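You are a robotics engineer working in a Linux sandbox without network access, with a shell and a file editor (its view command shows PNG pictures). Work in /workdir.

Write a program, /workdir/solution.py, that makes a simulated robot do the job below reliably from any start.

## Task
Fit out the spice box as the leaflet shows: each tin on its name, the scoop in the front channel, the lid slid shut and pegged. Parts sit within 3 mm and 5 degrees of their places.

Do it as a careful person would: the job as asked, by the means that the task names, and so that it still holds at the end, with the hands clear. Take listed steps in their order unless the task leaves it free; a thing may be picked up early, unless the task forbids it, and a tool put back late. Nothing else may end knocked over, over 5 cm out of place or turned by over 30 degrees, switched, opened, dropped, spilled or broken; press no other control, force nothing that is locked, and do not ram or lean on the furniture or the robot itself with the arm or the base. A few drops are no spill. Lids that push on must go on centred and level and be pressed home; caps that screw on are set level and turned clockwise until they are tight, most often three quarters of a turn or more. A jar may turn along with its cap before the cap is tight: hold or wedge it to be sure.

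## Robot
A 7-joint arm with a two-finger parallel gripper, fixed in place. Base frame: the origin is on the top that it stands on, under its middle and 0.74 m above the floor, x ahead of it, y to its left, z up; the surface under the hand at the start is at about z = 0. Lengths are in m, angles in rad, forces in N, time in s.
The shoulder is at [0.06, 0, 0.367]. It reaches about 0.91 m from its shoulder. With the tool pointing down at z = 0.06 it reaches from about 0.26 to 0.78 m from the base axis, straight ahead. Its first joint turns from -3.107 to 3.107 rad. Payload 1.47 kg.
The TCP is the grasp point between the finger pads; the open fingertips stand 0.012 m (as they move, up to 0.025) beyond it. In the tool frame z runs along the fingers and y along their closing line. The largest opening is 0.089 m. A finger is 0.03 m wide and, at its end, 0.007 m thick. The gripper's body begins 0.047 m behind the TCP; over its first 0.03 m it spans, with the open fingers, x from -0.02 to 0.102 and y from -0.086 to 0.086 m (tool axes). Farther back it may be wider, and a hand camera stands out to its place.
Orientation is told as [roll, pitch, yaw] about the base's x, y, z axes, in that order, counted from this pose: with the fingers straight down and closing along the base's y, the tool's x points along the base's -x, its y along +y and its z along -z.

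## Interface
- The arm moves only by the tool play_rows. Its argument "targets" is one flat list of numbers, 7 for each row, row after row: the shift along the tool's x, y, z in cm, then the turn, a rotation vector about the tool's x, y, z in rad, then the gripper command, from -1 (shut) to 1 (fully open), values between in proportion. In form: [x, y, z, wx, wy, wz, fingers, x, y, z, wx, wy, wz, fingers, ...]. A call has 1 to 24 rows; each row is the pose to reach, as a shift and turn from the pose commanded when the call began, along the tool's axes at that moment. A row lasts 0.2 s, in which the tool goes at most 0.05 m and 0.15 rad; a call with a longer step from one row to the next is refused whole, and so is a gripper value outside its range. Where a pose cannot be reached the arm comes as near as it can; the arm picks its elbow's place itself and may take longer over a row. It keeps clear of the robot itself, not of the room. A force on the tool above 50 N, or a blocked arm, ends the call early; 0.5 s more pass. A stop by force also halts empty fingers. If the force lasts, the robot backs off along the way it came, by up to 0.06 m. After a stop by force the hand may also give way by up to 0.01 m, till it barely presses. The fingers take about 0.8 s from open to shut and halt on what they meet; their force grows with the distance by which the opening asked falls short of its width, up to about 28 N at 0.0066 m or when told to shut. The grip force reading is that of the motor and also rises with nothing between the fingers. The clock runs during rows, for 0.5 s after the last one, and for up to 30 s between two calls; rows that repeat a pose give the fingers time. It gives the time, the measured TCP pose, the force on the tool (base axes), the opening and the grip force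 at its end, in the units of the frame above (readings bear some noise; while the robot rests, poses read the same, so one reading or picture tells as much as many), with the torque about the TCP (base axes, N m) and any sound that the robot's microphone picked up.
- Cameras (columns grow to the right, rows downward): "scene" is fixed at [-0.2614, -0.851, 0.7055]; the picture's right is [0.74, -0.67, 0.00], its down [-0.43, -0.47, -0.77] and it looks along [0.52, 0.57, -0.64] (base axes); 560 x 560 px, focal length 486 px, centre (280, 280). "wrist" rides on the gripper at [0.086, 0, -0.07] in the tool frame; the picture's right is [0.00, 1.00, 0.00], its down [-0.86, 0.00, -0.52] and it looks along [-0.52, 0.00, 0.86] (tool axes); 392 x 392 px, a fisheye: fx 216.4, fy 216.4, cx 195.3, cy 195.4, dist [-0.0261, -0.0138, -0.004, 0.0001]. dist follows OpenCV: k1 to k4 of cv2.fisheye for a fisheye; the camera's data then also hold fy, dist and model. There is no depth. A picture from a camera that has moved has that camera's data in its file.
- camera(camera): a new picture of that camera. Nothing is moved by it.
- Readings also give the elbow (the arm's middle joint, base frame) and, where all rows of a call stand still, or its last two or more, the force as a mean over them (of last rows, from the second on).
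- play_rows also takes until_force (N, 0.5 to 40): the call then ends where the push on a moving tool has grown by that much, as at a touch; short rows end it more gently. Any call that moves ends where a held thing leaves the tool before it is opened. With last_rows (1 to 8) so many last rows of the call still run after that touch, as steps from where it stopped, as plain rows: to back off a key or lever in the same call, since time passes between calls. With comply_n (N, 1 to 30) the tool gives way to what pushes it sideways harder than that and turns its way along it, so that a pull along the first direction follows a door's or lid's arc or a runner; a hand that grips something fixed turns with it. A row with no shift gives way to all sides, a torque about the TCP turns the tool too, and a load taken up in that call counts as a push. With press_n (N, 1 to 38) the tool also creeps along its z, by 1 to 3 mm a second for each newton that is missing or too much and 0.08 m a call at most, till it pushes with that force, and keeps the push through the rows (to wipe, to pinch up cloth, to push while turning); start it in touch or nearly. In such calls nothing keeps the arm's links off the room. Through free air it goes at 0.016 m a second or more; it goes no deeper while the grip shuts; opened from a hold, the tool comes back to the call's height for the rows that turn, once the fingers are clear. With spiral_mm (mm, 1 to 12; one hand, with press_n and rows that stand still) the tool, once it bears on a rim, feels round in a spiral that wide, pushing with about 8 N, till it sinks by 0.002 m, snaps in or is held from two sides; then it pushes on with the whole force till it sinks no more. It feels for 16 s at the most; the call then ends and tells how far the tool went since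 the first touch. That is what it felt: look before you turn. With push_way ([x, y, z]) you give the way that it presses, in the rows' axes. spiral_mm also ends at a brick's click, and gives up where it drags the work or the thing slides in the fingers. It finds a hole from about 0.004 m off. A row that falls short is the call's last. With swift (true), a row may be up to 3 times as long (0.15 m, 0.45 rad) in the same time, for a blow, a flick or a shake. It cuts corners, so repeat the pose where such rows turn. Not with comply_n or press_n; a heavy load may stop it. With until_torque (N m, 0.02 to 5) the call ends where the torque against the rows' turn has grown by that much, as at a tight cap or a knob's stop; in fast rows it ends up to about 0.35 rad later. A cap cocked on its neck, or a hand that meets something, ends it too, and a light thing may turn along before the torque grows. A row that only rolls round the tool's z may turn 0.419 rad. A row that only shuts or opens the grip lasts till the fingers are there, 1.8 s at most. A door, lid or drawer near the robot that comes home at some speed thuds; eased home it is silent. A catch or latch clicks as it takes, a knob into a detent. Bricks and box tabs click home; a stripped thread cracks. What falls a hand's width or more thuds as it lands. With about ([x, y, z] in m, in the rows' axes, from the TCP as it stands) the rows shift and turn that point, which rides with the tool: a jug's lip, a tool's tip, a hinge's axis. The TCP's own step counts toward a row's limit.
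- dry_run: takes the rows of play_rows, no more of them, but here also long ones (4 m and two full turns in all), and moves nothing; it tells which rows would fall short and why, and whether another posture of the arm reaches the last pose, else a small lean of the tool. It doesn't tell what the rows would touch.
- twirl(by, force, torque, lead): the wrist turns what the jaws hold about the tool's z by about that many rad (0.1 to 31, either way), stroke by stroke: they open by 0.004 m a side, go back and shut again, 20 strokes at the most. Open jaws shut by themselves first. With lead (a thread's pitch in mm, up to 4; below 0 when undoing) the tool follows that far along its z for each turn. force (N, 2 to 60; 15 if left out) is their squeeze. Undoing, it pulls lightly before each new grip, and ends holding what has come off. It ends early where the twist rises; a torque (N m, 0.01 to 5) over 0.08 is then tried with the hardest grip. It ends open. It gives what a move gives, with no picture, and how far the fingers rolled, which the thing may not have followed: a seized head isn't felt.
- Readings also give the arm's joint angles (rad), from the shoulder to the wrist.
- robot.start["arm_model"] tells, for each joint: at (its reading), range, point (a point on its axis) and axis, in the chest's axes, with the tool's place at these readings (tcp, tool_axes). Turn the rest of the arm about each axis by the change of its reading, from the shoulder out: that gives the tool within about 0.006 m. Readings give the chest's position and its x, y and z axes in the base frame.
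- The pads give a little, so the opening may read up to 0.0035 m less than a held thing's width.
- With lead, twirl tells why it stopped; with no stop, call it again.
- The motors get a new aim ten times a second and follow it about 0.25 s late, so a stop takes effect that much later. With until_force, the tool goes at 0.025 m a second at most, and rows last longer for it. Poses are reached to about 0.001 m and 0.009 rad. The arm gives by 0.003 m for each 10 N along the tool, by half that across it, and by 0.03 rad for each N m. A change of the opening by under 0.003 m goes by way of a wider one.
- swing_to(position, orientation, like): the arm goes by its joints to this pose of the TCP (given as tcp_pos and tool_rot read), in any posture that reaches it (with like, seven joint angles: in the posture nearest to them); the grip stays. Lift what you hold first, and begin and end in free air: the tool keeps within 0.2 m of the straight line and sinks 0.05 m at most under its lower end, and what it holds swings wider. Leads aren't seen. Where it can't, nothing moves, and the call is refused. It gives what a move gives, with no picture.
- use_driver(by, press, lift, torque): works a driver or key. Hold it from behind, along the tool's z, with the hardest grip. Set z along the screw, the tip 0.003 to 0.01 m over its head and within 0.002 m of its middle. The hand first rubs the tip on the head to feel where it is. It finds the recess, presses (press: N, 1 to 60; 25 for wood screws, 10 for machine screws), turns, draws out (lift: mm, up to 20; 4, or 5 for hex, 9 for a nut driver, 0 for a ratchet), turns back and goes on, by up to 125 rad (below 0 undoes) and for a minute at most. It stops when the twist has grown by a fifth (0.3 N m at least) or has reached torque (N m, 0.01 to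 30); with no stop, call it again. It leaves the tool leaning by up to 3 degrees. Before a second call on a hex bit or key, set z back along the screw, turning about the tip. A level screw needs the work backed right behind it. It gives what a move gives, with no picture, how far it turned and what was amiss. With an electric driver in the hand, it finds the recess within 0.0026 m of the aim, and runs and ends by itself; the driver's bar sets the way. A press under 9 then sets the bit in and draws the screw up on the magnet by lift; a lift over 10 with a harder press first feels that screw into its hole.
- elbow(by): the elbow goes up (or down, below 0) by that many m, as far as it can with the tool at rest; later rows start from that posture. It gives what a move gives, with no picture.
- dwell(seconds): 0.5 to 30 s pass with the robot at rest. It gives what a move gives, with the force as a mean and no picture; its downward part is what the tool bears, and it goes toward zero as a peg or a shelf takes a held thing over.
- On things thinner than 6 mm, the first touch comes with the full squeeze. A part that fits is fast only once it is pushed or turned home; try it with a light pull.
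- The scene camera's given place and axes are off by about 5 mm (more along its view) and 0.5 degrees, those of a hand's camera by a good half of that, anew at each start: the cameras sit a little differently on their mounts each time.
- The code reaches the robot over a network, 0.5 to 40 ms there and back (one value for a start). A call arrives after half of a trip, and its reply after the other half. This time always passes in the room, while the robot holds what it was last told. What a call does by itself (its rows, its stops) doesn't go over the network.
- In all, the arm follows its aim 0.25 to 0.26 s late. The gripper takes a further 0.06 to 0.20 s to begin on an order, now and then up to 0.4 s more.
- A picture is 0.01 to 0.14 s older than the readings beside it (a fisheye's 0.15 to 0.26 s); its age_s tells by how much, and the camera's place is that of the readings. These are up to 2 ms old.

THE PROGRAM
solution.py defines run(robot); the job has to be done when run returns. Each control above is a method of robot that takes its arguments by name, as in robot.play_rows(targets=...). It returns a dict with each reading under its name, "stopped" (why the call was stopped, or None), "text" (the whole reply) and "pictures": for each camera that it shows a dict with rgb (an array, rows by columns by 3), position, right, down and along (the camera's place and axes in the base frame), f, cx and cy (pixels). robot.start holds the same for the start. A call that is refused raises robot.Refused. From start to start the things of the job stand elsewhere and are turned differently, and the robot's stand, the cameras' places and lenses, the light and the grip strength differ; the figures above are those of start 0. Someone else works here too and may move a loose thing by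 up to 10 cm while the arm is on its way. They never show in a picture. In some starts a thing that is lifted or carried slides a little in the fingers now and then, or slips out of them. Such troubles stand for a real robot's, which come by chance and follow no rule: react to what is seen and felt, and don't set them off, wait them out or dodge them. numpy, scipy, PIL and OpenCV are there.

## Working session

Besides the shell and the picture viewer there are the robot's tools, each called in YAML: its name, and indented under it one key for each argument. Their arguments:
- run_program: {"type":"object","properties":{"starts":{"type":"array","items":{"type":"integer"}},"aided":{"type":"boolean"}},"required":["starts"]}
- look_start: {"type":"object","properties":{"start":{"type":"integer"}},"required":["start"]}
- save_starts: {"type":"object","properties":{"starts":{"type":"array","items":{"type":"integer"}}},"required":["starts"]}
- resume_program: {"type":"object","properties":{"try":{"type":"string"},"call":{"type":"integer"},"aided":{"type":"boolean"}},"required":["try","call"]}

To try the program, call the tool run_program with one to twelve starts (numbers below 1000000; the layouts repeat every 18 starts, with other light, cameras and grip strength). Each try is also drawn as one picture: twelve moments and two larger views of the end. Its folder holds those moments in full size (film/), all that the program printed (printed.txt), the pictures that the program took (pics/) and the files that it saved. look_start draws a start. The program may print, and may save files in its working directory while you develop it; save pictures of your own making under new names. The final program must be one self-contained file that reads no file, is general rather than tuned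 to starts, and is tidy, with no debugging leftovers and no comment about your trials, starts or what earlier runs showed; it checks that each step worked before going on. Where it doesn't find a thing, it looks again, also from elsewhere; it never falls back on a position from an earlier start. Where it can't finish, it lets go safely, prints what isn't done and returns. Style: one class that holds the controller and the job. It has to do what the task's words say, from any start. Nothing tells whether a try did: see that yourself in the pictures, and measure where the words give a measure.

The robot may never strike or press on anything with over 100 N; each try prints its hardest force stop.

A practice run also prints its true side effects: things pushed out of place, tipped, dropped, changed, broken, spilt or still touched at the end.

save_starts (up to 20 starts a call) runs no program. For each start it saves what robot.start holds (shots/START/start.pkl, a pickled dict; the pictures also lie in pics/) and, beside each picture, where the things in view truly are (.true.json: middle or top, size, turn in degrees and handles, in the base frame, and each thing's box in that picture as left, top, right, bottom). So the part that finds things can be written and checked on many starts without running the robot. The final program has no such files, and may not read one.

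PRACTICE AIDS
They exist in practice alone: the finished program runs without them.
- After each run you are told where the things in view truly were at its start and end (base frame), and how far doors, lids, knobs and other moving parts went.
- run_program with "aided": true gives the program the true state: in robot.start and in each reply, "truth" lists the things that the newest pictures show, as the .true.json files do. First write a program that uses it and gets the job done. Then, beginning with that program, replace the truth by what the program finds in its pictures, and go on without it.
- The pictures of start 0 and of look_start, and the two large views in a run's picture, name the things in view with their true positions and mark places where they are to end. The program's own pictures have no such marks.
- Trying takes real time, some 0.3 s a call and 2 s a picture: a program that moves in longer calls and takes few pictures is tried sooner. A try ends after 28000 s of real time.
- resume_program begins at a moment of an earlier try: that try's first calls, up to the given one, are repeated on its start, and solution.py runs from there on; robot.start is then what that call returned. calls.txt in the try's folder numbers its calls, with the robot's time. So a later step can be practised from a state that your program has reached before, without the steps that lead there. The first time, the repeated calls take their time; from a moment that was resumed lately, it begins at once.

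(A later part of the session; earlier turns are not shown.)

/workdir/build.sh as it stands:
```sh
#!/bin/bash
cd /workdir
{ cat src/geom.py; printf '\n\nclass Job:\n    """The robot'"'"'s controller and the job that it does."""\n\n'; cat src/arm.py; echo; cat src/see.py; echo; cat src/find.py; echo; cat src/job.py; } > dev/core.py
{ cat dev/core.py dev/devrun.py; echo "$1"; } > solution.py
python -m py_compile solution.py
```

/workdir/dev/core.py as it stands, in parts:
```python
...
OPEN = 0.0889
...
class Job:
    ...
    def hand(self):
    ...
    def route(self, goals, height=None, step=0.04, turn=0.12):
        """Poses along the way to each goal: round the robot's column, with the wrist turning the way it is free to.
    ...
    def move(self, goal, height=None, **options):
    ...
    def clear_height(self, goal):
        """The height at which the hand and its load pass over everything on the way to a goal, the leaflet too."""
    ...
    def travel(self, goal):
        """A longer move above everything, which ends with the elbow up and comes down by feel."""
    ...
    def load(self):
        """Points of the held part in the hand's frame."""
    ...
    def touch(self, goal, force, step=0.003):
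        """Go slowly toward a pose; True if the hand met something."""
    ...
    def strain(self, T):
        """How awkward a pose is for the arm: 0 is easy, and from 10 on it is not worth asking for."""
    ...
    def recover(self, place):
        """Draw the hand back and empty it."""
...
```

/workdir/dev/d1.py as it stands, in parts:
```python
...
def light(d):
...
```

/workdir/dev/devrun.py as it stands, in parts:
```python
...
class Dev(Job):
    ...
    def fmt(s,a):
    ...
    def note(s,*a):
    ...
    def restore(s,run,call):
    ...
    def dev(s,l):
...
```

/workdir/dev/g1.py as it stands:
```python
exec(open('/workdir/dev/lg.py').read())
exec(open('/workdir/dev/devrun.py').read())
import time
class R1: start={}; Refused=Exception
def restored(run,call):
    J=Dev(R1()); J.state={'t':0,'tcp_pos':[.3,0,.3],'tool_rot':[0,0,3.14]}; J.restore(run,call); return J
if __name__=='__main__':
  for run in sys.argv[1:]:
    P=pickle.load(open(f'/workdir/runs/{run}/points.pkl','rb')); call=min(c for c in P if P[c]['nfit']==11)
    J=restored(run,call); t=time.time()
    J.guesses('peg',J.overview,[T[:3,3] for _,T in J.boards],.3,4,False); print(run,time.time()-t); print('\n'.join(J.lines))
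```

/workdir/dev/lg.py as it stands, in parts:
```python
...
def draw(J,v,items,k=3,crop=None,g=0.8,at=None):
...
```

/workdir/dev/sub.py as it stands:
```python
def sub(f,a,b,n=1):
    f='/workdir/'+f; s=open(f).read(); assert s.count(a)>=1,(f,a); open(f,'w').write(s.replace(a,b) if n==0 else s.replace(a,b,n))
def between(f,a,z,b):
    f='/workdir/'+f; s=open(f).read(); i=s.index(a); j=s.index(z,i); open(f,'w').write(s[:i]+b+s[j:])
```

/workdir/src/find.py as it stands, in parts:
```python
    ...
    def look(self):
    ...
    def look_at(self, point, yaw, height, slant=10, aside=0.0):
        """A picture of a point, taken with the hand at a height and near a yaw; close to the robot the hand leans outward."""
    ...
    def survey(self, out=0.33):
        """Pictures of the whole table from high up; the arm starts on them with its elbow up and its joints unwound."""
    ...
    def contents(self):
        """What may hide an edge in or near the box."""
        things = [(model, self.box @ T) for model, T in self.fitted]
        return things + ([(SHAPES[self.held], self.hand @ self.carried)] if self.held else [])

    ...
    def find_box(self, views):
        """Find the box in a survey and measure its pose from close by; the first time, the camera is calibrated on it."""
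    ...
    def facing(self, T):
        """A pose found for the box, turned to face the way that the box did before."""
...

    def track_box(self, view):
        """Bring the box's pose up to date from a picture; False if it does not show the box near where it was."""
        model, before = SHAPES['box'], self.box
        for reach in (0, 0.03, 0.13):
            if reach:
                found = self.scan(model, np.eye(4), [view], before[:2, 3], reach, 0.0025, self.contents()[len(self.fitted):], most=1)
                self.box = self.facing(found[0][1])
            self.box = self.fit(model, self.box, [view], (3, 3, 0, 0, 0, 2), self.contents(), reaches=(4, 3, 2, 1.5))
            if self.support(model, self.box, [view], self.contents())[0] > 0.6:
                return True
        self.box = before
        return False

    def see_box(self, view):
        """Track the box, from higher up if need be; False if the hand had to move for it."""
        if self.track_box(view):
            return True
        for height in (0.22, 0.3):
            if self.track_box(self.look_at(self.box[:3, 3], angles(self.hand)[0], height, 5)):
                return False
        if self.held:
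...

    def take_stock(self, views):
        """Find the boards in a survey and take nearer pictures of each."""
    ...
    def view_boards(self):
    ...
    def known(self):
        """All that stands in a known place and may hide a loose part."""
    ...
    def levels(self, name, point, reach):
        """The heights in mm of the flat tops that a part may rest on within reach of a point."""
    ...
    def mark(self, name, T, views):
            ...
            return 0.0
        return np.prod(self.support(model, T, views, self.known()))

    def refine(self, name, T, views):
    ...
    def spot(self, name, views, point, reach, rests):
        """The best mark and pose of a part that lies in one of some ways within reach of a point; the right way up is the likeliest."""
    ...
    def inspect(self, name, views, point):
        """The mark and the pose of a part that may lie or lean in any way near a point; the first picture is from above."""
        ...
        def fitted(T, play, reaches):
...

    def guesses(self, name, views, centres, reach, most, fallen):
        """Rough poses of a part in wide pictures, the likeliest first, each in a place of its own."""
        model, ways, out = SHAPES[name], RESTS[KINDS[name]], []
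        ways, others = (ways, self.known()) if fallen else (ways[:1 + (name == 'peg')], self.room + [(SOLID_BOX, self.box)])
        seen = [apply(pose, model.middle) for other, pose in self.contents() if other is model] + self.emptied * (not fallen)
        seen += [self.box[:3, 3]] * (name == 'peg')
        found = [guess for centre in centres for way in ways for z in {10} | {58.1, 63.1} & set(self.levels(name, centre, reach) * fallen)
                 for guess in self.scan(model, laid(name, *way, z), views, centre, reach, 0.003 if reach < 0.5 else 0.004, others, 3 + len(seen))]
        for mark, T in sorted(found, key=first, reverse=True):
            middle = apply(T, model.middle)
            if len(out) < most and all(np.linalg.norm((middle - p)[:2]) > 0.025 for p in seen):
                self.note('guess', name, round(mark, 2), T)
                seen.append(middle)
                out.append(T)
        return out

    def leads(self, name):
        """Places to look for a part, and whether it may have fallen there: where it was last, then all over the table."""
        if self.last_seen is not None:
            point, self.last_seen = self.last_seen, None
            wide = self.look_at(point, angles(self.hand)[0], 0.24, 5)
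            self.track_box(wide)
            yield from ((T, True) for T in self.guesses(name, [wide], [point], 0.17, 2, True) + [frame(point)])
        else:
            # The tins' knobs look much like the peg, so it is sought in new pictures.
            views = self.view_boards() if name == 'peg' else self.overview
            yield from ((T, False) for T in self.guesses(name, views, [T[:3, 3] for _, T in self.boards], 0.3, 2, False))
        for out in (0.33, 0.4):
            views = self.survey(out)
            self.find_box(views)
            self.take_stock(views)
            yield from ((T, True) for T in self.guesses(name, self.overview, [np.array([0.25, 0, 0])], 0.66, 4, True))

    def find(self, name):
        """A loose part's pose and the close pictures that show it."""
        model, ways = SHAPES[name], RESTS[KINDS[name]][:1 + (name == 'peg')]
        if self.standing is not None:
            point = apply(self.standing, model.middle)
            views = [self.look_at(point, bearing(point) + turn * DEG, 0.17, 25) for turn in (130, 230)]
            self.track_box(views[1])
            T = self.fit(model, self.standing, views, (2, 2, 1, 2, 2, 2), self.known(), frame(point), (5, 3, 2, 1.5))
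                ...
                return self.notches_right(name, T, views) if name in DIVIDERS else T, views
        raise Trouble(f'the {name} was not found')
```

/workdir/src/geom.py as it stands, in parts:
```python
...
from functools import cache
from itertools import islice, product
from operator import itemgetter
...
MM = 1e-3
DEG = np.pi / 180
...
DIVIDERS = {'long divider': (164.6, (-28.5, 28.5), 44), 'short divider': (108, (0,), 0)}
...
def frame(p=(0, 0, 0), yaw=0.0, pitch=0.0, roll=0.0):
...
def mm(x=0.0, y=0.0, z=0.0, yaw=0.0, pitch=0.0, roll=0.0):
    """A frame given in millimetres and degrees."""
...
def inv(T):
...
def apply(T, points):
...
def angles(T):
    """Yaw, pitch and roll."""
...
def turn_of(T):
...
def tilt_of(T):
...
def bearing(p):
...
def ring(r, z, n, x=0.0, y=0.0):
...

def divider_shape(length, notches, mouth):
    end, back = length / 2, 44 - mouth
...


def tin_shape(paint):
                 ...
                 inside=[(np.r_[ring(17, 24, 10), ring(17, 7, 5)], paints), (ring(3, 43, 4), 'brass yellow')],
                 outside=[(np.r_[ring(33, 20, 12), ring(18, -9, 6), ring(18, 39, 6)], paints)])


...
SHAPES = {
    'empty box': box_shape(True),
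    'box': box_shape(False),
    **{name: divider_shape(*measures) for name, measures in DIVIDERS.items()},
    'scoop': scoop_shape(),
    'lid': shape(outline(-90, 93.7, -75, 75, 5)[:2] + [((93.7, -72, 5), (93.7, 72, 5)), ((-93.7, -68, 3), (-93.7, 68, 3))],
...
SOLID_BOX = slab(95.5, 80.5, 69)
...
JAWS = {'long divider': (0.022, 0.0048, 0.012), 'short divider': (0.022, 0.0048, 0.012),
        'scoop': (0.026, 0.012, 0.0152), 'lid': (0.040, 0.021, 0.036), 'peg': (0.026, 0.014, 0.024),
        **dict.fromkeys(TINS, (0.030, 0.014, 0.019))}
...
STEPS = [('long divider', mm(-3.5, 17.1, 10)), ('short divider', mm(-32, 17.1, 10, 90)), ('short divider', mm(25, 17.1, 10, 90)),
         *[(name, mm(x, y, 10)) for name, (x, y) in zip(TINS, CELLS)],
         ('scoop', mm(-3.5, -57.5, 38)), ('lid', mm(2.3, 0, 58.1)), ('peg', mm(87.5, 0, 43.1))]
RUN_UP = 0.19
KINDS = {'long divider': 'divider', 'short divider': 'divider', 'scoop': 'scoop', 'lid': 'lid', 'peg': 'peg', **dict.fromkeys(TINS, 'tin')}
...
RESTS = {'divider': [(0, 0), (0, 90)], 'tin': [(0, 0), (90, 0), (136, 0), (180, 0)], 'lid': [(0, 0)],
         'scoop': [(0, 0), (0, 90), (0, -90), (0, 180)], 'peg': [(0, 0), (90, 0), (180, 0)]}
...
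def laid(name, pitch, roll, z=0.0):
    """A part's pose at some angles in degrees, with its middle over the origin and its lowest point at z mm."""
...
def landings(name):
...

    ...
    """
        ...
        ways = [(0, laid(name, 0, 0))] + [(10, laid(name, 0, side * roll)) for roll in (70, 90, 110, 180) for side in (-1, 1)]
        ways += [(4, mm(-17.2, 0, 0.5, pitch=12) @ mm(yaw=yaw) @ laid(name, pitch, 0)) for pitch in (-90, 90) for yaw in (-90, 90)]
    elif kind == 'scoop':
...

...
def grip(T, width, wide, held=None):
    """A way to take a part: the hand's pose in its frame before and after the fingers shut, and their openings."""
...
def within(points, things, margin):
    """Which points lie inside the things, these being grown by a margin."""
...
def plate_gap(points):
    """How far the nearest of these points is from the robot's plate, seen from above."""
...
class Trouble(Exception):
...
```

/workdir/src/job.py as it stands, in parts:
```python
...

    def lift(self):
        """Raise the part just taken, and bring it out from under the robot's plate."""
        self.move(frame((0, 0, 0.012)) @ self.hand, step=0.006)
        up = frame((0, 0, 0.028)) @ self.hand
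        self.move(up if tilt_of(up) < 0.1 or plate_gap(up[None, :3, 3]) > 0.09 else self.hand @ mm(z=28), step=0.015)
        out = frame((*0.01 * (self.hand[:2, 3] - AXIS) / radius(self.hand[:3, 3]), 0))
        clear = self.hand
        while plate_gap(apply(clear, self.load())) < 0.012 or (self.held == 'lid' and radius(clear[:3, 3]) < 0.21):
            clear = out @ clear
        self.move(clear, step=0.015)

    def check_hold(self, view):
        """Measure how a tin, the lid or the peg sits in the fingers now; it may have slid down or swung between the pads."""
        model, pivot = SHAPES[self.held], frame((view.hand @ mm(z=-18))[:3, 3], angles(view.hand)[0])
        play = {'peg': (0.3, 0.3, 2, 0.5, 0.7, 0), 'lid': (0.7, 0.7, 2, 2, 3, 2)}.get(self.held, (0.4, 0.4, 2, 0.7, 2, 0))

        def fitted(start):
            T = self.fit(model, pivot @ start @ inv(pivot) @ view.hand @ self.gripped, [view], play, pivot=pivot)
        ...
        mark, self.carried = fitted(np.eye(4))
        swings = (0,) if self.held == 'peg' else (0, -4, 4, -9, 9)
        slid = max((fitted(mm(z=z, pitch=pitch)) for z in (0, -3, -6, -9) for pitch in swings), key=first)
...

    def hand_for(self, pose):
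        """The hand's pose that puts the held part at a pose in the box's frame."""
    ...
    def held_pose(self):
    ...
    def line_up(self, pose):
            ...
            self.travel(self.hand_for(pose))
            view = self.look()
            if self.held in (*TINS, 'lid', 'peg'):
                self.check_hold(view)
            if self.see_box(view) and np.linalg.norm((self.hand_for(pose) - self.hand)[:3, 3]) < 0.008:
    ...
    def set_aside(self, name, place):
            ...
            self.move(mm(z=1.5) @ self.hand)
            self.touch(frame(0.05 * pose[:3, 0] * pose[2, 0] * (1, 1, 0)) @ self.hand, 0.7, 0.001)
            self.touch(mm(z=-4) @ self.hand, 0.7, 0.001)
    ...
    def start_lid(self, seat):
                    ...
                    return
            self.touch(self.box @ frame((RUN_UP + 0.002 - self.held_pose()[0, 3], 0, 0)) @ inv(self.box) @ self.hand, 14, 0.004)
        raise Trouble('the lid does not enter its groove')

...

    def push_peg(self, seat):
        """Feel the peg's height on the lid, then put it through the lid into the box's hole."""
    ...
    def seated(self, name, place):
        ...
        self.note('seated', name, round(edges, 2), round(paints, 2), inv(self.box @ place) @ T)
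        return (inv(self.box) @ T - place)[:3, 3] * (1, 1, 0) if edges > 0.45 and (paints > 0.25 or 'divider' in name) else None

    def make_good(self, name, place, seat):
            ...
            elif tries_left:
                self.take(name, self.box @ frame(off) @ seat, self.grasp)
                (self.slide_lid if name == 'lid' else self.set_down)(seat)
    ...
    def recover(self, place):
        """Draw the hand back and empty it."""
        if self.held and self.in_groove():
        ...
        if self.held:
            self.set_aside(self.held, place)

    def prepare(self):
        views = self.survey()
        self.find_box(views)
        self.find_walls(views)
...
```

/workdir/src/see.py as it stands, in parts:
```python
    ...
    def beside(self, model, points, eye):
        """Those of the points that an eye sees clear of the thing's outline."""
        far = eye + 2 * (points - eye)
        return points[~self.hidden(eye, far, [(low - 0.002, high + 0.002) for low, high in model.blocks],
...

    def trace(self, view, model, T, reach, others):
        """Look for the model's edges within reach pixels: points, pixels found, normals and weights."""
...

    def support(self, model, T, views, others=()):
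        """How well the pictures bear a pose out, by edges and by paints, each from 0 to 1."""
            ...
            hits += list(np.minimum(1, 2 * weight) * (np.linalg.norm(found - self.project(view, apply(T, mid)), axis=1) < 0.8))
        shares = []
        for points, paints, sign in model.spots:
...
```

```bash
cd /workdir; cat > /tmp/e2.py <<'E'
exec(open('/workdir/dev/sub.py').read())
# --- geometry
sub('src/geom.py',"""        ways += [(4, mm(-17.2, 0, 0.5, pitch=12) @ mm(yaw=yaw)""","""        lean = 7 if name == 'long divider' else 12
        ways += [(4, mm(-2.5 - 69 * np.tan(lean * DEG), 0, 0.5, pitch=lean) @ mm(yaw=yaw)""")
sub('src/geom.py',"""ring(18, -9, 6), ring(18, 39, 6)], paints)])""","""ring(18, -9, 6), ring(18, 39, 6)], paint)])""")
sub('src/geom.py',"""def divider_shape(""","""def running(model, axis):
    \"\"\"A model with only those of its edges that run along an axis.\"\"\"
    keep = np.abs(model.half).argmax(1) == axis
    return SimpleNamespace(**{**vars(model), 'mid': model.mid[keep], 'half': model.half[keep], 'normals': model.normals[keep]})


def divider_shape(""")
# --- seeing
between('src/see.py','    def support(','        shares = []','''    def hits(self, model, T, views, others=()):
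        """For each piece of an edge that is in sight, how clearly the pictures show it there."""
        out = []
        for view in views:
            mid, found, _, weight = self.trace(view, model, T, 1.5, others)
            out += list(np.minimum(1, 2 * weight) * (np.linalg.norm(found - self.project(view, apply(T, mid)), axis=1) < 0.8))
        return out

    def support(self, model, T, views, others=()):
        """How well the pictures bear a pose out, by edges and by paints, each from 0 to 1."""
        hits = self.hits(model, T, views, others)
''')
sub('src/see.py',"""        hits = self.hits(model, T, views, others)
        shares = []""","""        hits, shares = self.hits(model, T, views, others), []""")
between('src/find.py','    def track_box(','    def see_box(','''    def track_box(self, view):
        """Bring the box's pose up to date from a picture; False if it does not show the box near where it was."""
        model, before, fits = SHAPES['box'], self.box, []
        for reach in (0, 0.03, 0.13):
            if reach:
                found = self.scan(model, np.eye(4), [view], before[:2, 3], reach, 0.0025, self.contents()[len(self.fitted):], most=1)
                self.box = self.facing(found[0][1])
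            self.box = self.fit(model, self.box, [view], (3, 3, 0, 0, 0, 2), self.contents(), reaches=(4, 3, 2, 1.5))
            # Edges both along and across have to agree, unless the box has stayed put and only one kind is in sight.
            ways = [self.hits(running(model, axis), self.box, [view], self.contents()) for axis in (0, 1)]
            marks = [sum(hits) / (len(hits) + 2) for hits in ways if reach or len(hits) >= 10]
            fits.append((min(marks, default=0) - 0.1 * bool(reach), self.box))
            if fits[-1][0] > 0.7:
                break
        mark, T = max(fits, key=first)
        self.box = T if mark > 0.58 else before
        return mark > 0.58

''')
sub('src/find.py',"""        return np.prod(self.support(model, T, views, self.known()))
""","""        edges, paints = self.support(model, T, views, self.known())
        # Two short dividers that stand in line look much like the long one.
        if name == 'long divider' and any(self.support(SHAPES['short divider'], T @ mm(x), views, self.known())[0] > edges + 0.03 for x in (-28.3, 28.3)):
            return 0.0
        # The box and the shadows on a board have much the same paint as a divider.
        return edges ** 3 * paints ** 0.25 if name in DIVIDERS else edges * paints
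""")
between('src/find.py','    def guesses(','@@@@' if False else '        raise Trouble(f\'the {name} was not found\')','''    def guesses(self, name, views, centres, reach, most, fallen):
        """Rough poses of a part in wide pictures, the likeliest first, each in a place of its own."""
        model, ways, out = SHAPES[name], RESTS[KINDS[name]], []
        ways, others = (ways, self.known()) if fallen else (ways[:1 + (name == 'peg')], self.room + [(SOLID_BOX, self.box)])
        seen = [apply(pose, model.middle) for other, pose in self.contents() if other is model] + self.emptied * (not fallen)
        seen += [self.box[:3, 3]] * (name == 'peg')
        found = [guess for centre in centres for way in ways for z in {10} | {58.1, 63.1} & set(self.levels(name, centre, reach) * fallen)
                 for guess in self.scan(model, laid(name, *way, z), views, centre, reach, 0.003 if reach < 0.5 else 0.004, others, 5 + len(seen))]
        for mark, T in sorted(found, key=first, reverse=True):
            middle = apply(T, model.middle)
            walled = within(apply(T, model.spots[0][0]), [(SHAPES['box'] if fallen else SOLID_BOX, self.box)], 0.008).mean() > 0.8
            if len(out) < most and all(np.linalg.norm((middle - p)[:2]) > 0.025 for p in seen) and not (walled and name in DIVIDERS):
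                self.note('guess', name, round(mark, 2), T)
                seen.append(middle)
                out.append(T)
        return out

    def glance(self, name, guess):
        """The mark, the pose and a picture of a part that stands near a guess the way that it was laid out."""
        model, ways = SHAPES[name], RESTS[KINDS[name]][:1 + (name == 'peg')]
        point, yaw = apply(guess, model.middle), angles(guess if model.period else self.box)[0]
        yaw = min(yaw, yaw + np.pi, key=lambda a: self.strain(frame(point, a)))
        views = [self.look_at(point, yaw, 0.19 if name == 'lid' else 0.15, 10, {'divider': 0.04, 'scoop': 0.05}.get(KINDS[name], 0))]
        for reach in (0.025, 0.13):
            mark, T = self.spot(name, views, point, reach, [laid(name, *way, z) for way in ways for z in self.levels(name, point, 0)])
            if mark > 0.45:
                break
        return mark, T if mark > 0.25 else guess, views

    def study(self, name, point):
        """The mark, the pose and three pictures of a part that lies in any way near a point."""
        rise = 0.04 * (name == 'lid') + max(0, point[2] - 0.04)
        views = [self.look_at(point, bearing(point) + turn * DEG, z + rise, slant) for turn, z, slant in ((180, 0.17, 3), (130, 0.14, 27), (230, 0.14, 27))]
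        mark, T = self.inspect(name, views, point)
        return mark, self.notches_right(name, T, views) if name in DIVIDERS else T, views

    def leads(self, name):
        """Lists of points near which a part may lie in any way: where it was last, then all over the table."""
        middle = SHAPES[name].middle
        if self.last_seen is not None:
            point, self.last_seen = self.last_seen, None
            wide = self.look_at(point, angles(self.hand)[0], 0.24, 5)
            self.track_box(wide)
            points = [apply(T, middle) for T in self.guesses(name, [wide], [point], 0.17, 2, True)]
            yield points + [point] if points and np.linalg.norm((points[0] - point)[:2]) < 0.04 else [point] + points
        for out in (0.33, 0.4):
            views = self.survey(out)
            self.find_box(views)
            self.take_stock(views)
            yield [apply(T, middle) for T in self.guesses(name, self.overview, [np.array([0.25, 0, 0])], 0.66, 4, True)]

    def find(self, name):
        """A loose part's pose and the close pictures that show it."""
        model, doubtful = SHAPES[name], []
        if self.standing is not None:
            point = apply(self.standing, model.middle)
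            views = [self.look_at(point, bearing(point) + turn * DEG, 0.17, 25) for turn in (130, 230)]
            self.track_box(views[1])
            T = self.fit(model, self.standing, views, (2, 2, 1, 2, 2, 2), self.known(), frame(point), (5, 3, 2, 1.5))
            self.note('standing', self.support(model, T, views, self.known()), T)
            if self.support(model, T, views, self.known())[0] > 0.55:
                return T, views
            self.standing = None
        if self.last_seen is None:
            # The tins' knobs look much like the peg, so it is sought in new pictures.
            for guess in self.guesses(name, self.view_boards() if name == 'peg' else self.overview, [T[:3, 3] for _, T in self.boards], 0.3, 2, False):
                mark, T, views = self.glance(name, guess)
                if mark > 0.45:
                    return T, views
                doubtful.append(apply(T, model.middle))
        for points in chain([doubtful], self.leads(name)):
            found = [(0,)]
            for point in points:
                found.append(self.study(name, point))
                if found[-1][0] > 0.5:
                    break
            if max(map(first, found)) > 0.36:
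                return max(found, key=first)[1:]
''')
sub('src/geom.py',"import islice, product","import chain, islice, product")
# --- handling
between('src/job.py','    def lift(','        out = frame((*0.01','''    def lift(self):
        """Draw the part just taken out of its holder, giving way to any push from the side, and bring it out from under the robot's plate."""
        rise = 24 if self.held == 'peg' else 14
        top = self.hand[2, 3] + rise * MM
        for _ in range(6):
            push = np.array(self.state['ft_force']) * (1, 1, 0)
            if np.linalg.norm(push) > 2.5:
                self.note('relieve', push)
                self.move(mm(*0.15 * push) @ self.hand, rest=1)
            if not self.touch(frame((0, 0, top - self.hand[2, 3])) @ self.hand, 8, 0.004):
                break
        else:
            self.let_go(self.grasp.wide)
            raise Trouble('the part does not come free')
        up = mm(z=40 - rise) @ self.hand
        self.move(up if tilt_of(up) < 0.1 or plate_gap(up[None, :3, 3]) > 0.09 else self.hand @ mm(z=40 - rise), step=0.015)
''')
between('src/job.py','        swings = (0,) if','    def hand_for(','''        spin = max(range(-40, 41, 4), key=lambda yaw: fitted(mm(yaw=yaw))[0]) if self.held == 'lid' and mark < 0.65 else 0
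        swings = (0,) if self.held == 'peg' else (0, -4, 4, -9, 9)
        slid = max((fitted(mm(z=z, pitch=pitch) @ mm(yaw=spin)) for z in (0, -3, -6, -9) for pitch in swings), key=first)
        self.note('hold', self.held, round(mark, 2), mm(z=18) @ self.carried @ inv(self.gripped) @ mm(z=-18),
                  round(slid[0], 2), mm(z=18) @ slid[1] @ inv(self.gripped) @ mm(z=-18))
        if self.held == 'lid' and slid[0] < 0.45:
            raise Trouble('the lid has shifted in the fingers')
        if slid[0] > mark + 0.12:
            self.gripped = self.carried = slid[1]

''')
between('src/job.py','                view = self.look()\n                self.track_box(view)\n                level','    def push_peg(','''                view, level = self.look(), self.carried
                self.check_hold(view)
                runs = self.lid_runs(view)
                self.note('entered', runs, inv(seat) @ self.held_pose(), self.state['ft_force'])
                if runs and self.held_pose()[0, 3] - seat[0, 3] < 0.15 and turn_of(self.held_pose()) < 4.5 * DEG:
                    self.carried = level
                    return
            self.back_out()
        raise Trouble('the lid does not enter its groove')

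    def lid_runs(self, view):
        """Track the box; False if the lid shoves it instead of sliding in it."""
        before = self.box
        self.track_box(view)
        return self.box[:3, 0] @ self.state['ft_force'] < 5.5 and np.linalg.norm((self.box - before)[:3, 3]) < 0.006

    def back_out(self):
        """Draw the lid out of its groove."""
        self.touch(self.box @ frame((RUN_UP + 0.004 - self.held_pose()[0, 3], 0, 0)) @ inv(self.box) @ self.hand, 14, 0.004)

    def slide_lid(self, seat):
        """Slide the lid home by stages, each checked by eye and by feel."""
        if not self.in_groove():
            self.start_lid(seat)
        for _ in range(6):
            out = self.held_pose()[0, 3] - seat[0, 3]
            goal = -0.003 if out < 0.03 else max(out - 0.062, 0.015)
            step = frame((goal - out, -self.held_pose()[1, 3], 0))
            self.touch(self.box @ step @ inv(self.box) @ self.hand, 6 if goal > 0 else 12, 0.004)
            runs = self.lid_runs(self.look())
            self.note('slide', runs, inv(seat) @ self.held_pose(), self.box, self.state['ft_force'])
            if goal < 0 and self.held_pose()[0, 3] - seat[0, 3] < 0.002:
                return self.let_go()
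            if not runs and goal > 0:
                break
        raise Trouble('the lid jams in its groove')

''')
sub('src/job.py',"""            self.touch(self.box @ frame((RUN_UP + 0.002 - self.held_pose()[0, 3], 0, 0)) @ inv(self.box) @ self.hand, 14, 0.004)
        if not self.held and self.opening == 0""","""            self.back_out()
        if not self.held and self.opening == 0""")
sub('src/job.py',"""self.touch(frame(0.05 * pose[:3, 0] * pose[2, 0] * (1, 1, 0)) @ self.hand, 0.7, 0.001)""",
"""lean = pose[:2, 0] * pose[2, 0]
            self.touch(mm(*10 * lean / np.linalg.norm(lean)) @ self.hand, 0.7, 0.001)""")
sub('src/job.py',"self.take(name, self.box @ frame(off) @ seat, self.grasp)","self.take(name, self.box @ frame(off) @ seat, grip(self.grasp.T, *JAWS[name][1:]))")
sub('src/job.py',"""if edges > 0.45 and (paints > 0.25 or 'divider' in name) else None""","""if (edges > 0.55 if name in DIVIDERS else min(edges, paints) > 0.35) else None""")
E
python /tmp/e2.py; ./build.sh; python dev/d1.py 2>&1 | tail -50
```

```text
031_start16 0.96 long  e0.92 p1.05 s0.69 d1 | short e0.48 p0.33 s0.29 d43 | short e0.63 p1.05 s0.41 d23
031_start2 0.99 long  e0.94 p1.05 s0.69 d1 | short e0.72 p0.70 s0.62 d33 | short e0.56 p0.28 s0.19 d40
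     27 short 0.79 e0.84 p1.02 s0.80 d2
     31 short 0.82 e0.89 p1.02 s0.82 d1
     35 short 0.78 e0.82 p1.04 s0.61 d1
     39 short 0.73 e0.83 p0.97 s0.76 d2
     43 short 0.74 e0.80 p1.04 s0.57 d1
     47 short 0.78 e0.83 p1.04 s0.70 d1
     51 short 0.74 e0.81 p1.01 s0.66 d1
     55 short 0.81 e0.87 p1.02 s0.75 d0
     59 short 0.75 e0.84 p1.00 s0.66 d1
     63 short 0.82 e0.88 p1.02 s0.75 d1
     67 short 0.75 e0.81 p1.01 s0.66 d1
031_start5 0.95 long  e0.90 p1.05 s0.69 d1 | short e0.63 p0.88 s0.25 d23 | short e0.57 p1.03 s0.29 d25
031_start9 0.99 long  e0.94 p1.05 s0.69 d1 | short e0.68 p0.64 s0.52 d25 | short e0.49 p0.86 s0.20 d28
038_start36 0.92 long  e0.88 p1.05 s0.50 d1 | short e0.66 p0.82 s0.17 d28 | short e0.63 p0.53 s0.34 d29
     24 short 0.47 e0.68 p0.77 s0.59 d52
     28 short 0.39 e0.56 p0.78 s0.39 d75
038_start42 0.43 long  e0.87 p0.63 s0.62 d1 | short e0.75 p1.05 s0.16 d28 | short e0.60 p0.18 s0.36 d48
     29 long  0.46 e0.66 p0.77 s0.37 d332
     33 long  0.42 e0.55 p0.84 s0.41 d313
     37 long  0.44 e0.53 p0.92 s0.30 d328
     41 long  0.37 e0.46 p0.84 s0.20 d315
     45 long  0.48 e0.59 p0.89 s0.36 d327
038_start48 0.97 long  e0.92 p1.05 s0.69 d1 | short e0.66 p1.02 s0.27 d25 | short e0.56 p0.80 s0.12 d29
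     18 long  0.51 e0.83 p0.68 s0.72 d1
     24 long  0.46 e0.60 p0.86 s0.42 d110
     28 long  0.53 e0.64 p0.93 s0.44 d126
     32 long  0.47 e0.65 p0.81 s0.47 d116
     36 long  0.38 e0.54 p0.78 s0.27 d133
     44 long  0.17 e0.53 p0.35 s0.39 d473
     47 long  0.19 e0.47 p0.43 s0.02 d467
     50 long  0.34 e0.53 p0.72 s0.23 d384
     60 long  0.25 e0.63 p0.45 s0.38 d135
038_start49 0.45 long  e0.95 p0.63 s0.60 d1 | short e0.63 p0.84 s0.38 d34 | short e0.55 p0.49 s0.21 d28
038_start50 1.0 long  e0.95 p1.05 s0.68 d1 | short e0.68 p0.65 s0.32 d25 | short e0.48 p0.96 s0.17 d27
     18 long  0.56 e0.83 p0.74 s0.73 d1
     22 long  0.56 e0.80 p0.68 s0.61 d5
     28 long  0.29 e0.54 p0.59 s0.36 d279
     31 long  0.2 e0.38 p0.61 s0.14 d251
038_start53 0.99 long  e0.94 p1.05 s0.61 d0 | short e0.64 p0.91 s0.19 d28 | short e0.53 p0.96 s0.17 d28
```

```bash
cd /workdir; cat > dev/h2.py <<'E'
exec(open('/workdir/dev/d1.py').read().split("if __name__=='__main__':\n for d")[0])
for d,ids in (('038_start50',(78,79,92,93,94)),('038_start49',(99,100)),('031_start16',(62,63))):
    d='/workdir/runs/'+d; L=pickle.load(open(d+'/log.pkl','rb')); J=light(d)
    for i in ids:
        l=L[i]; v=J.dev(l); J.mount=l['mount']; J.box=l['box']; J.held='lid'; J.gripped=J.carried=l['gripped']; J.fitted=[(SHAPES[n],T) for n,T in STEPS[:l['nfit']]]
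        J.state={'t':0,'tcp_pos':l['hand'][:3,3],'tool_rot':angles(l['hand'])[::-1]}
        t0=time.time()
        try: J.check_hold(v)
        except Trouble as e: print(e)
        t=[t for t in l['truth'] if 'lid' in t['name'] and 'peg' not in t['name']][0]; b=[t for t in l['truth'] if t['name']=='spice box']
        t1=time.time(); ok=J.track_box(v)
        print(i,J.lines[-1][10:],'yaw est %.1f true %.1f'%(angles(l['hand']@J.carried)[0]/DEG,t['yaw']),'%.1fs'%(t1-t0),ok,fmt(J.box),b and (b[0]['centre'],b[0]['yaw']))
E
python dev/h2.py
```

```text
78 1 hold lid 0.37 <-0.2 -0.2 -1.5|0.4 -0.7 -0.3> 0.67 <1.6 -0.1 -0.6|5.5 0.7 0.7> yaw est -71.0 true -71.0 0.5s True <274.0 240.6 0.0|-76.8 0.0 0.0> ([0.274, 0.239, 0.035], -77.0)
79 1 hold lid 0.28 <-0.3 -0.3 0.7|-0.5 -0.2 -0.9> 0.7 <1.3 0.2 2.3|26.5 -2.5 4.2> yaw est -49.9 true -50.0 0.5s False <274.0 240.6 0.0|-76.8 0.0 0.0> ([0.265, 0.245, 0.035], -82.0)
the lid has shifted in the fingers
92 1 hold lid 0.18 <-0.4 0.3 1.5|0.1 0.6 -1.4> 0.35 <-0.8 -0.2 -3.3|6.4 2.8 -0.4> yaw est -84.2 true -82.0 0.5s False <251.0 315.0 0.0|-84.3 0.0 0.0> ([0.245, 0.376, 0.035], -84.0)
93 1 hold lid 0.5 <-0.2 0.1 -0.2|0.1 0.2 0.1> 0.5 <-0.2 0.1 -0.2|0.1 0.2 0.1> yaw est -81.6 true -81.0 0.5s True <259.3 345.5 0.0|98.1 0.0 0.0> ([0.245, 0.376, 0.035], -84.0)
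94 1 hold lid 0.47 <-0.0 0.4 0.3|0.2 0.4 -0.9> 0.48 <-0.6 -0.1 -9.4|0.1 5.2 -0.2> yaw est -81.8 true -82.0 0.5s False <259.6 343.3 0.0|-81.9 0.0 0.0> ([0.245, 0.376, 0.035], -84.0)
99 1 hold lid 0.71 <-0.6 0.2 0.3|-0.1 -0.3 0.1> 0.75 <-0.8 0.2 -0.6|0.1 0.7 0.2> yaw est -85.8 true -86.0 0.2s True <328.3 278.5 0.0|-85.9 0.0 0.0> ([0.328, 0.279, 0.035], -86.0)
100 1 hold lid 0.77 <1.2 -0.2 -0.2|0.3 0.4 -0.0> 0.77 <1.2 -0.2 -0.2|0.3 0.4 -0.0> yaw est -85.4 true -85.0 0.2s True <327.8 278.5 0.0|-85.6 0.0 0.0> ([0.328, 0.279, 0.035], -86.0)
62 1 hold lid 0.74 <0.2 0.4 -0.4|0.1 -0.6 -0.8> 0.75 <0.1 0.4 -0.4|0.1 -0.7 -0.8> yaw est -24.4 true -25.0 0.2s True <312.9 94.8 0.0|-24.3 0.0 0.0> ([0.314, 0.096, 0.035], -25.0)
63 1 hold lid 0.51 <0.2 0.4 -0.4|-0.9 -1.6 -0.9> 0.69 <0.7 -0.9 -2.0|-1.6 -0.6 0.6> yaw est -25.9 true -26.0 0.5s True <312.9 94.9 0.0|-23.4 0.0 0.0> ([0.314, 0.097, 0.035], -24.0)
```

```bash
cd /workdir; python - <<'E'
exec(open('/workdir/dev/sub.py').read())
between('src/find.py',"            # Edges both along and across","            if fits[-1][0] > 0.7:",'''            # Edges both along and across have to agree; those out of sight are trusted only if the box has stayed put.
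            ways = [self.hits(running(model, axis), self.box, [view], self.contents()) for axis in (0, 1)]
            mark = min((sum(hits) + 2.2 * (not reach)) / (len(hits) + 3) for hits in ways) - 0.1 * bool(reach)
            fits.append((mark * (sum(map(len, ways)) >= 12), self.box))
''')
E
cat > dev/exp5.py <<'E'

class Dropper(Dev):
    plan={}; left=None
    def drop(s,poses=()):
        rows=s.rows(list(poses)+[poses[-1] if len(poses) else s.hand]*2)
        for j in range(max(0,len(poses)-1),len(poses)+2): rows[7*j+6]=2*(s.state['width']+0.012)/OPEN-1
        s.left=None; s.state=s.robot.play_rows(targets=rows); s.note('DROP',s.held,s.hand)
        s.state=s.robot.play_rows(targets=s.rows([s.hand]*3)); s.play([s.hand]*2)
    def play(s,poses,**o):
        if s.held and s.left is not None and not o:
            if s.left<len(poses): s.drop(poses[:s.left+1])
            s.left=max(0,s.left-len(poses))
        return super().play(poses,**o)
    def line_up(s,pose):
        mode=s.plan.pop(len(s.fitted),None)
        if mode=='way':
            g=s.hand_for(pose); n=len(s.route([g],s.clear_height(g),0.028,0.09)); s.left=int(s.rng.integers(2,max(3,n-1)))
        if mode:
            g=s.hand_for(mm(*s.rng.normal(0,(20,20,0,12)))@pose@mm(z=25)); s.travel(g); s.drop()
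        super().line_up(pose)
    def find(s,name):
        T,views=super().find(name); ts=[t for v in views for t in v.src['truth'] or [] if name in t['name'] and 'board' not in t['name'] and (name!='lid' or 'peg' not in t['name'])]
        if ts:
            c=apply(T,SHAPES[name].middle); t=min(ts,key=lambda t:np.linalg.norm(t['centre']-c))
            if len(views)>1 or np.linalg.norm(t['centre']-c)>0.004: s.note('FOUND',np.round((t['centre']-c)*1e3,1),'tilt %d/%.0f'%(t['tilt'],tilt_of(T)/DEG),'inbox',np.round(apply(inv(s.box),np.array(t['centre']))*1e3))
        return T,views
def run(robot):
    J=Dropper(robot); J.rng=np.random.default_rng(int(robot.start['pictures']['scene']['rgb'].astype(int).sum())+SEED)
    J.plan={k:J.rng.choice(['way','box'],p=[1-PBOX,PBOX]) for k in DROPS if J.rng.random()<PDROP}
    J.note('PLAN',J.plan)
    try:
        if RESUME:
            J.restore(*RESUME); J.plan={k:v for k,v in J.plan.items() if k>len(J.fitted)}
            if J.held or J.last_seen is not None or J.hand[2,3]<0.11: J.recover(STEPS[len(J.fitted)][1])
        J.run()
    except KeyboardInterrupt: pass
    except Exception as e:
        J.lines.append(traceback.format_exc()); print('EXC',repr(e)[:200])
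    print('fitted',len(J.fitted))
    open('notes.txt','w').write('\n'.join(J.lines)+'\n'); pickle.dump(J.log,open('log.pkl','wb')); pickle.dump(J.points,open('points.pkl','wb'))
SEED=1; PBOX=0.6; PDROP=1; DROPS=range(11)
E
cat > bd.sh <<'E'
#!/bin/bash
cd /workdir; ./build.sh; { cat dev/core.py dev/devrun.py dev/exp5.py; echo "$1"; } > solution.py; python -m py_compile solution.py
E
chmod +x bd.sh; ./bd.sh "GIVE_UP=9; STOP_AT=3; DROPS=range(3); PDROP=0.7"; python dev/h2.py | cut -c100-
```

```text
ue -71.0 0.7s True <274.0 240.6 0.0|-76.8 0.0 0.0> ([0.274, 0.239, 0.035], -77.0)
e -50.0 0.7s False <274.0 240.6 0.0|-76.8 0.0 0.0> ([0.265, 0.245, 0.035], -82.0)

e -82.0 0.7s False <251.0 315.0 0.0|-84.3 0.0 0.0> ([0.245, 0.376, 0.035], -84.0)
1.0 0.7s True <259.3 345.5 0.0|98.1 0.0 0.0> ([0.245, 0.376, 0.035], -84.0)
e -82.0 0.5s False <259.6 343.3 0.0|-81.9 0.0 0.0> ([0.245, 0.376, 0.035], -84.0)
 -86.0 0.3s True <328.3 278.5 0.0|-85.9 0.0 0.0> ([0.328, 0.279, 0.035], -86.0)
ue -85.0 0.2s True <327.8 278.5 0.0|-85.6 0.0 0.0> ([0.328, 0.279, 0.035], -86.0)
e -25.0 0.2s True <312.9 94.8 0.0|-24.3 0.0 0.0> ([0.314, 0.096, 0.035], -25.0)
rue -26.0 0.6s True <312.9 94.9 0.0|-23.4 0.0 0.0> ([0.314, 0.097, 0.035], -24.0)
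```

```bash
cd /workdir; cat > /tmp/a.py <<'E'
exec(open('/workdir/dev/d1.py').read().split("if __name__=='__main__':\n for d")[0])
d='/workdir/runs/038_start50'; L=pickle.load(open(d+'/log.pkl','rb')); J=light(d); i=93
l=L[i]; v=J.dev(l); J.mount=l['mount']; J.box=l['box']; J.held='lid'; J.gripped=J.carried=l['gripped']; J.fitted=[(SHAPES[n],T) for n,T in STEPS[:l['nfit']]]
J.state={'t':0,'tcp_pos':l['hand'][:3,3],'tool_rot':angles(l['hand'])[::-1]}
print(fmt(J.box)); J.track_box(v); m=SHAPES['box']
for T in (J.box, J.fit(m,mm(245,376,0,-84),[v],(3,3,0,0,0,2),J.contents())):
    J.box=T; print(fmt(T),[(sum(h),len(h)) for h in [J.hits(running(m,a),T,[v],J.contents()) for a in (0,1)]])
J.box=l['box']; J.track_box(v)
cv2.imwrite('/workdir/v/a.png',draw(J,v,[(m,J.box)],k=2))
E
python /tmp/a.py
```

```text
<251.0 315.0 0.0|-84.3 0.0 0.0>
<259.6 343.3 0.0|-81.9 0.0 0.0> [(np.float32(16.0), 18), (np.float32(11.0), 11)]
<246.1 376.1 0.0|-84.3 0.0 0.0> [(np.float32(1.3350073), 6), (0, 0)]
```

View /workdir/v/a.png

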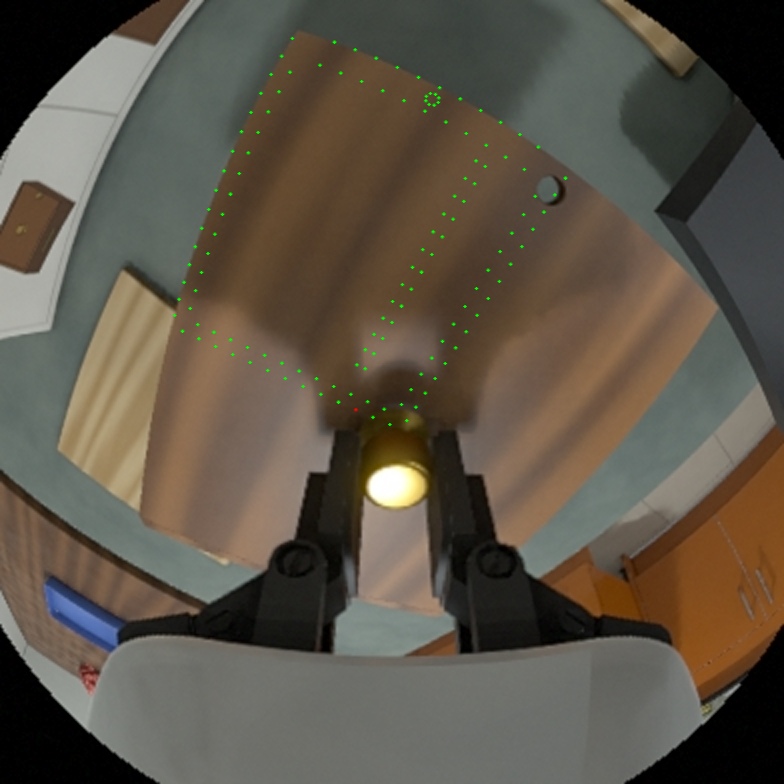

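```bash
cd /workdir; python - <<'E'
exec(open('/workdir/dev/sub.py').read())
sub('src/geom.py',"""def divider_shape(""","""def grown(model, by):
    \"\"\"A model's body with a margin all round.\"\"\"
    return SimpleNamespace(blocks=[(low - by, high + by) for low, high in model.blocks], drums=[drum + (by, -by, by) for drum in model.drums])


def divider_shape(""")
between('src/see.py',"        far = eye + 2 * (points - eye)","    def trace(","""        body = grown(model, 0.0025)
        return points[~self.hidden(eye, eye + 2 * (points - eye), body.blocks, body.drums)]

""")
sub('src/find.py',"[(SHAPES[self.held], self.hand @ self.carried)] if self.held","[(grown(SHAPES[self.held], 0.002), self.hand @ self.carried)] if self.held")
sub('src/find.py',"""                found = self.scan(model, np.eye(4), [view], before[:2, 3], reach,""","""                self.box = before
                found = self.scan(model, np.eye(4), [view], before[:2, 3], reach,""")
sub('src/find.py',"""            if self.track_box(self.look_at(self.box[:3, 3], angles(self.hand)[0], height, 5)):
                return False""","""            # The lid would hide the box from right above it.
            if self.held == 'lid':
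                self.move(mm(z=40) @ self.hand)
            if self.track_box(self.look() if self.held == 'lid' else self.look_at(self.box[:3, 3], angles(self.hand)[0], height, 5)):
                return False""")
sub('src/job.py',"""            self.set_aside(self.held, place)

    def prepare""","""            self.set_aside(self.held, place)
        if self.box is not None:
            self.see_box(self.look_at(self.box[:3, 3], angles(self.hand)[0], 0.22, 5))

    def prepare""")
sub('src/job.py','"""Draw the hand back and empty it."""','"""Draw the hand back, empty it, and see where the box is now."""')
E
./bd.sh "GIVE_UP=9; STOP_AT=3; DROPS=range(3); PDROP=0.7"; python dev/h2.py | cut -c100-
```

```text
ue -71.0 0.7s True <274.0 240.6 0.0|-76.8 0.0 0.0> ([0.274, 0.239, 0.035], -77.0)
e -50.0 0.5s False <274.0 240.6 0.0|-76.8 0.0 0.0> ([0.265, 0.245, 0.035], -82.0)

e -82.0 0.7s False <251.0 315.0 0.0|-84.3 0.0 0.0> ([0.245, 0.376, 0.035], -84.0)
1.0 0.7s False <251.0 315.0 0.0|-84.3 0.0 0.0> ([0.245, 0.376, 0.035], -84.0)
e -82.0 1.0s False <259.6 343.3 0.0|-81.9 0.0 0.0> ([0.245, 0.376, 0.035], -84.0)
 -86.0 0.2s True <328.3 278.5 0.0|-85.9 0.0 0.0> ([0.328, 0.279, 0.035], -86.0)
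ue -85.0 0.2s True <327.8 278.5 0.0|-85.6 0.0 0.0> ([0.328, 0.279, 0.035], -86.0)
e -25.0 0.2s True <312.9 94.8 0.0|-24.3 0.0 0.0> ([0.314, 0.096, 0.035], -25.0)
rue -26.0 0.5s True <312.9 94.9 0.0|-23.4 0.0 0.0> ([0.314, 0.097, 0.035], -24.0)
```

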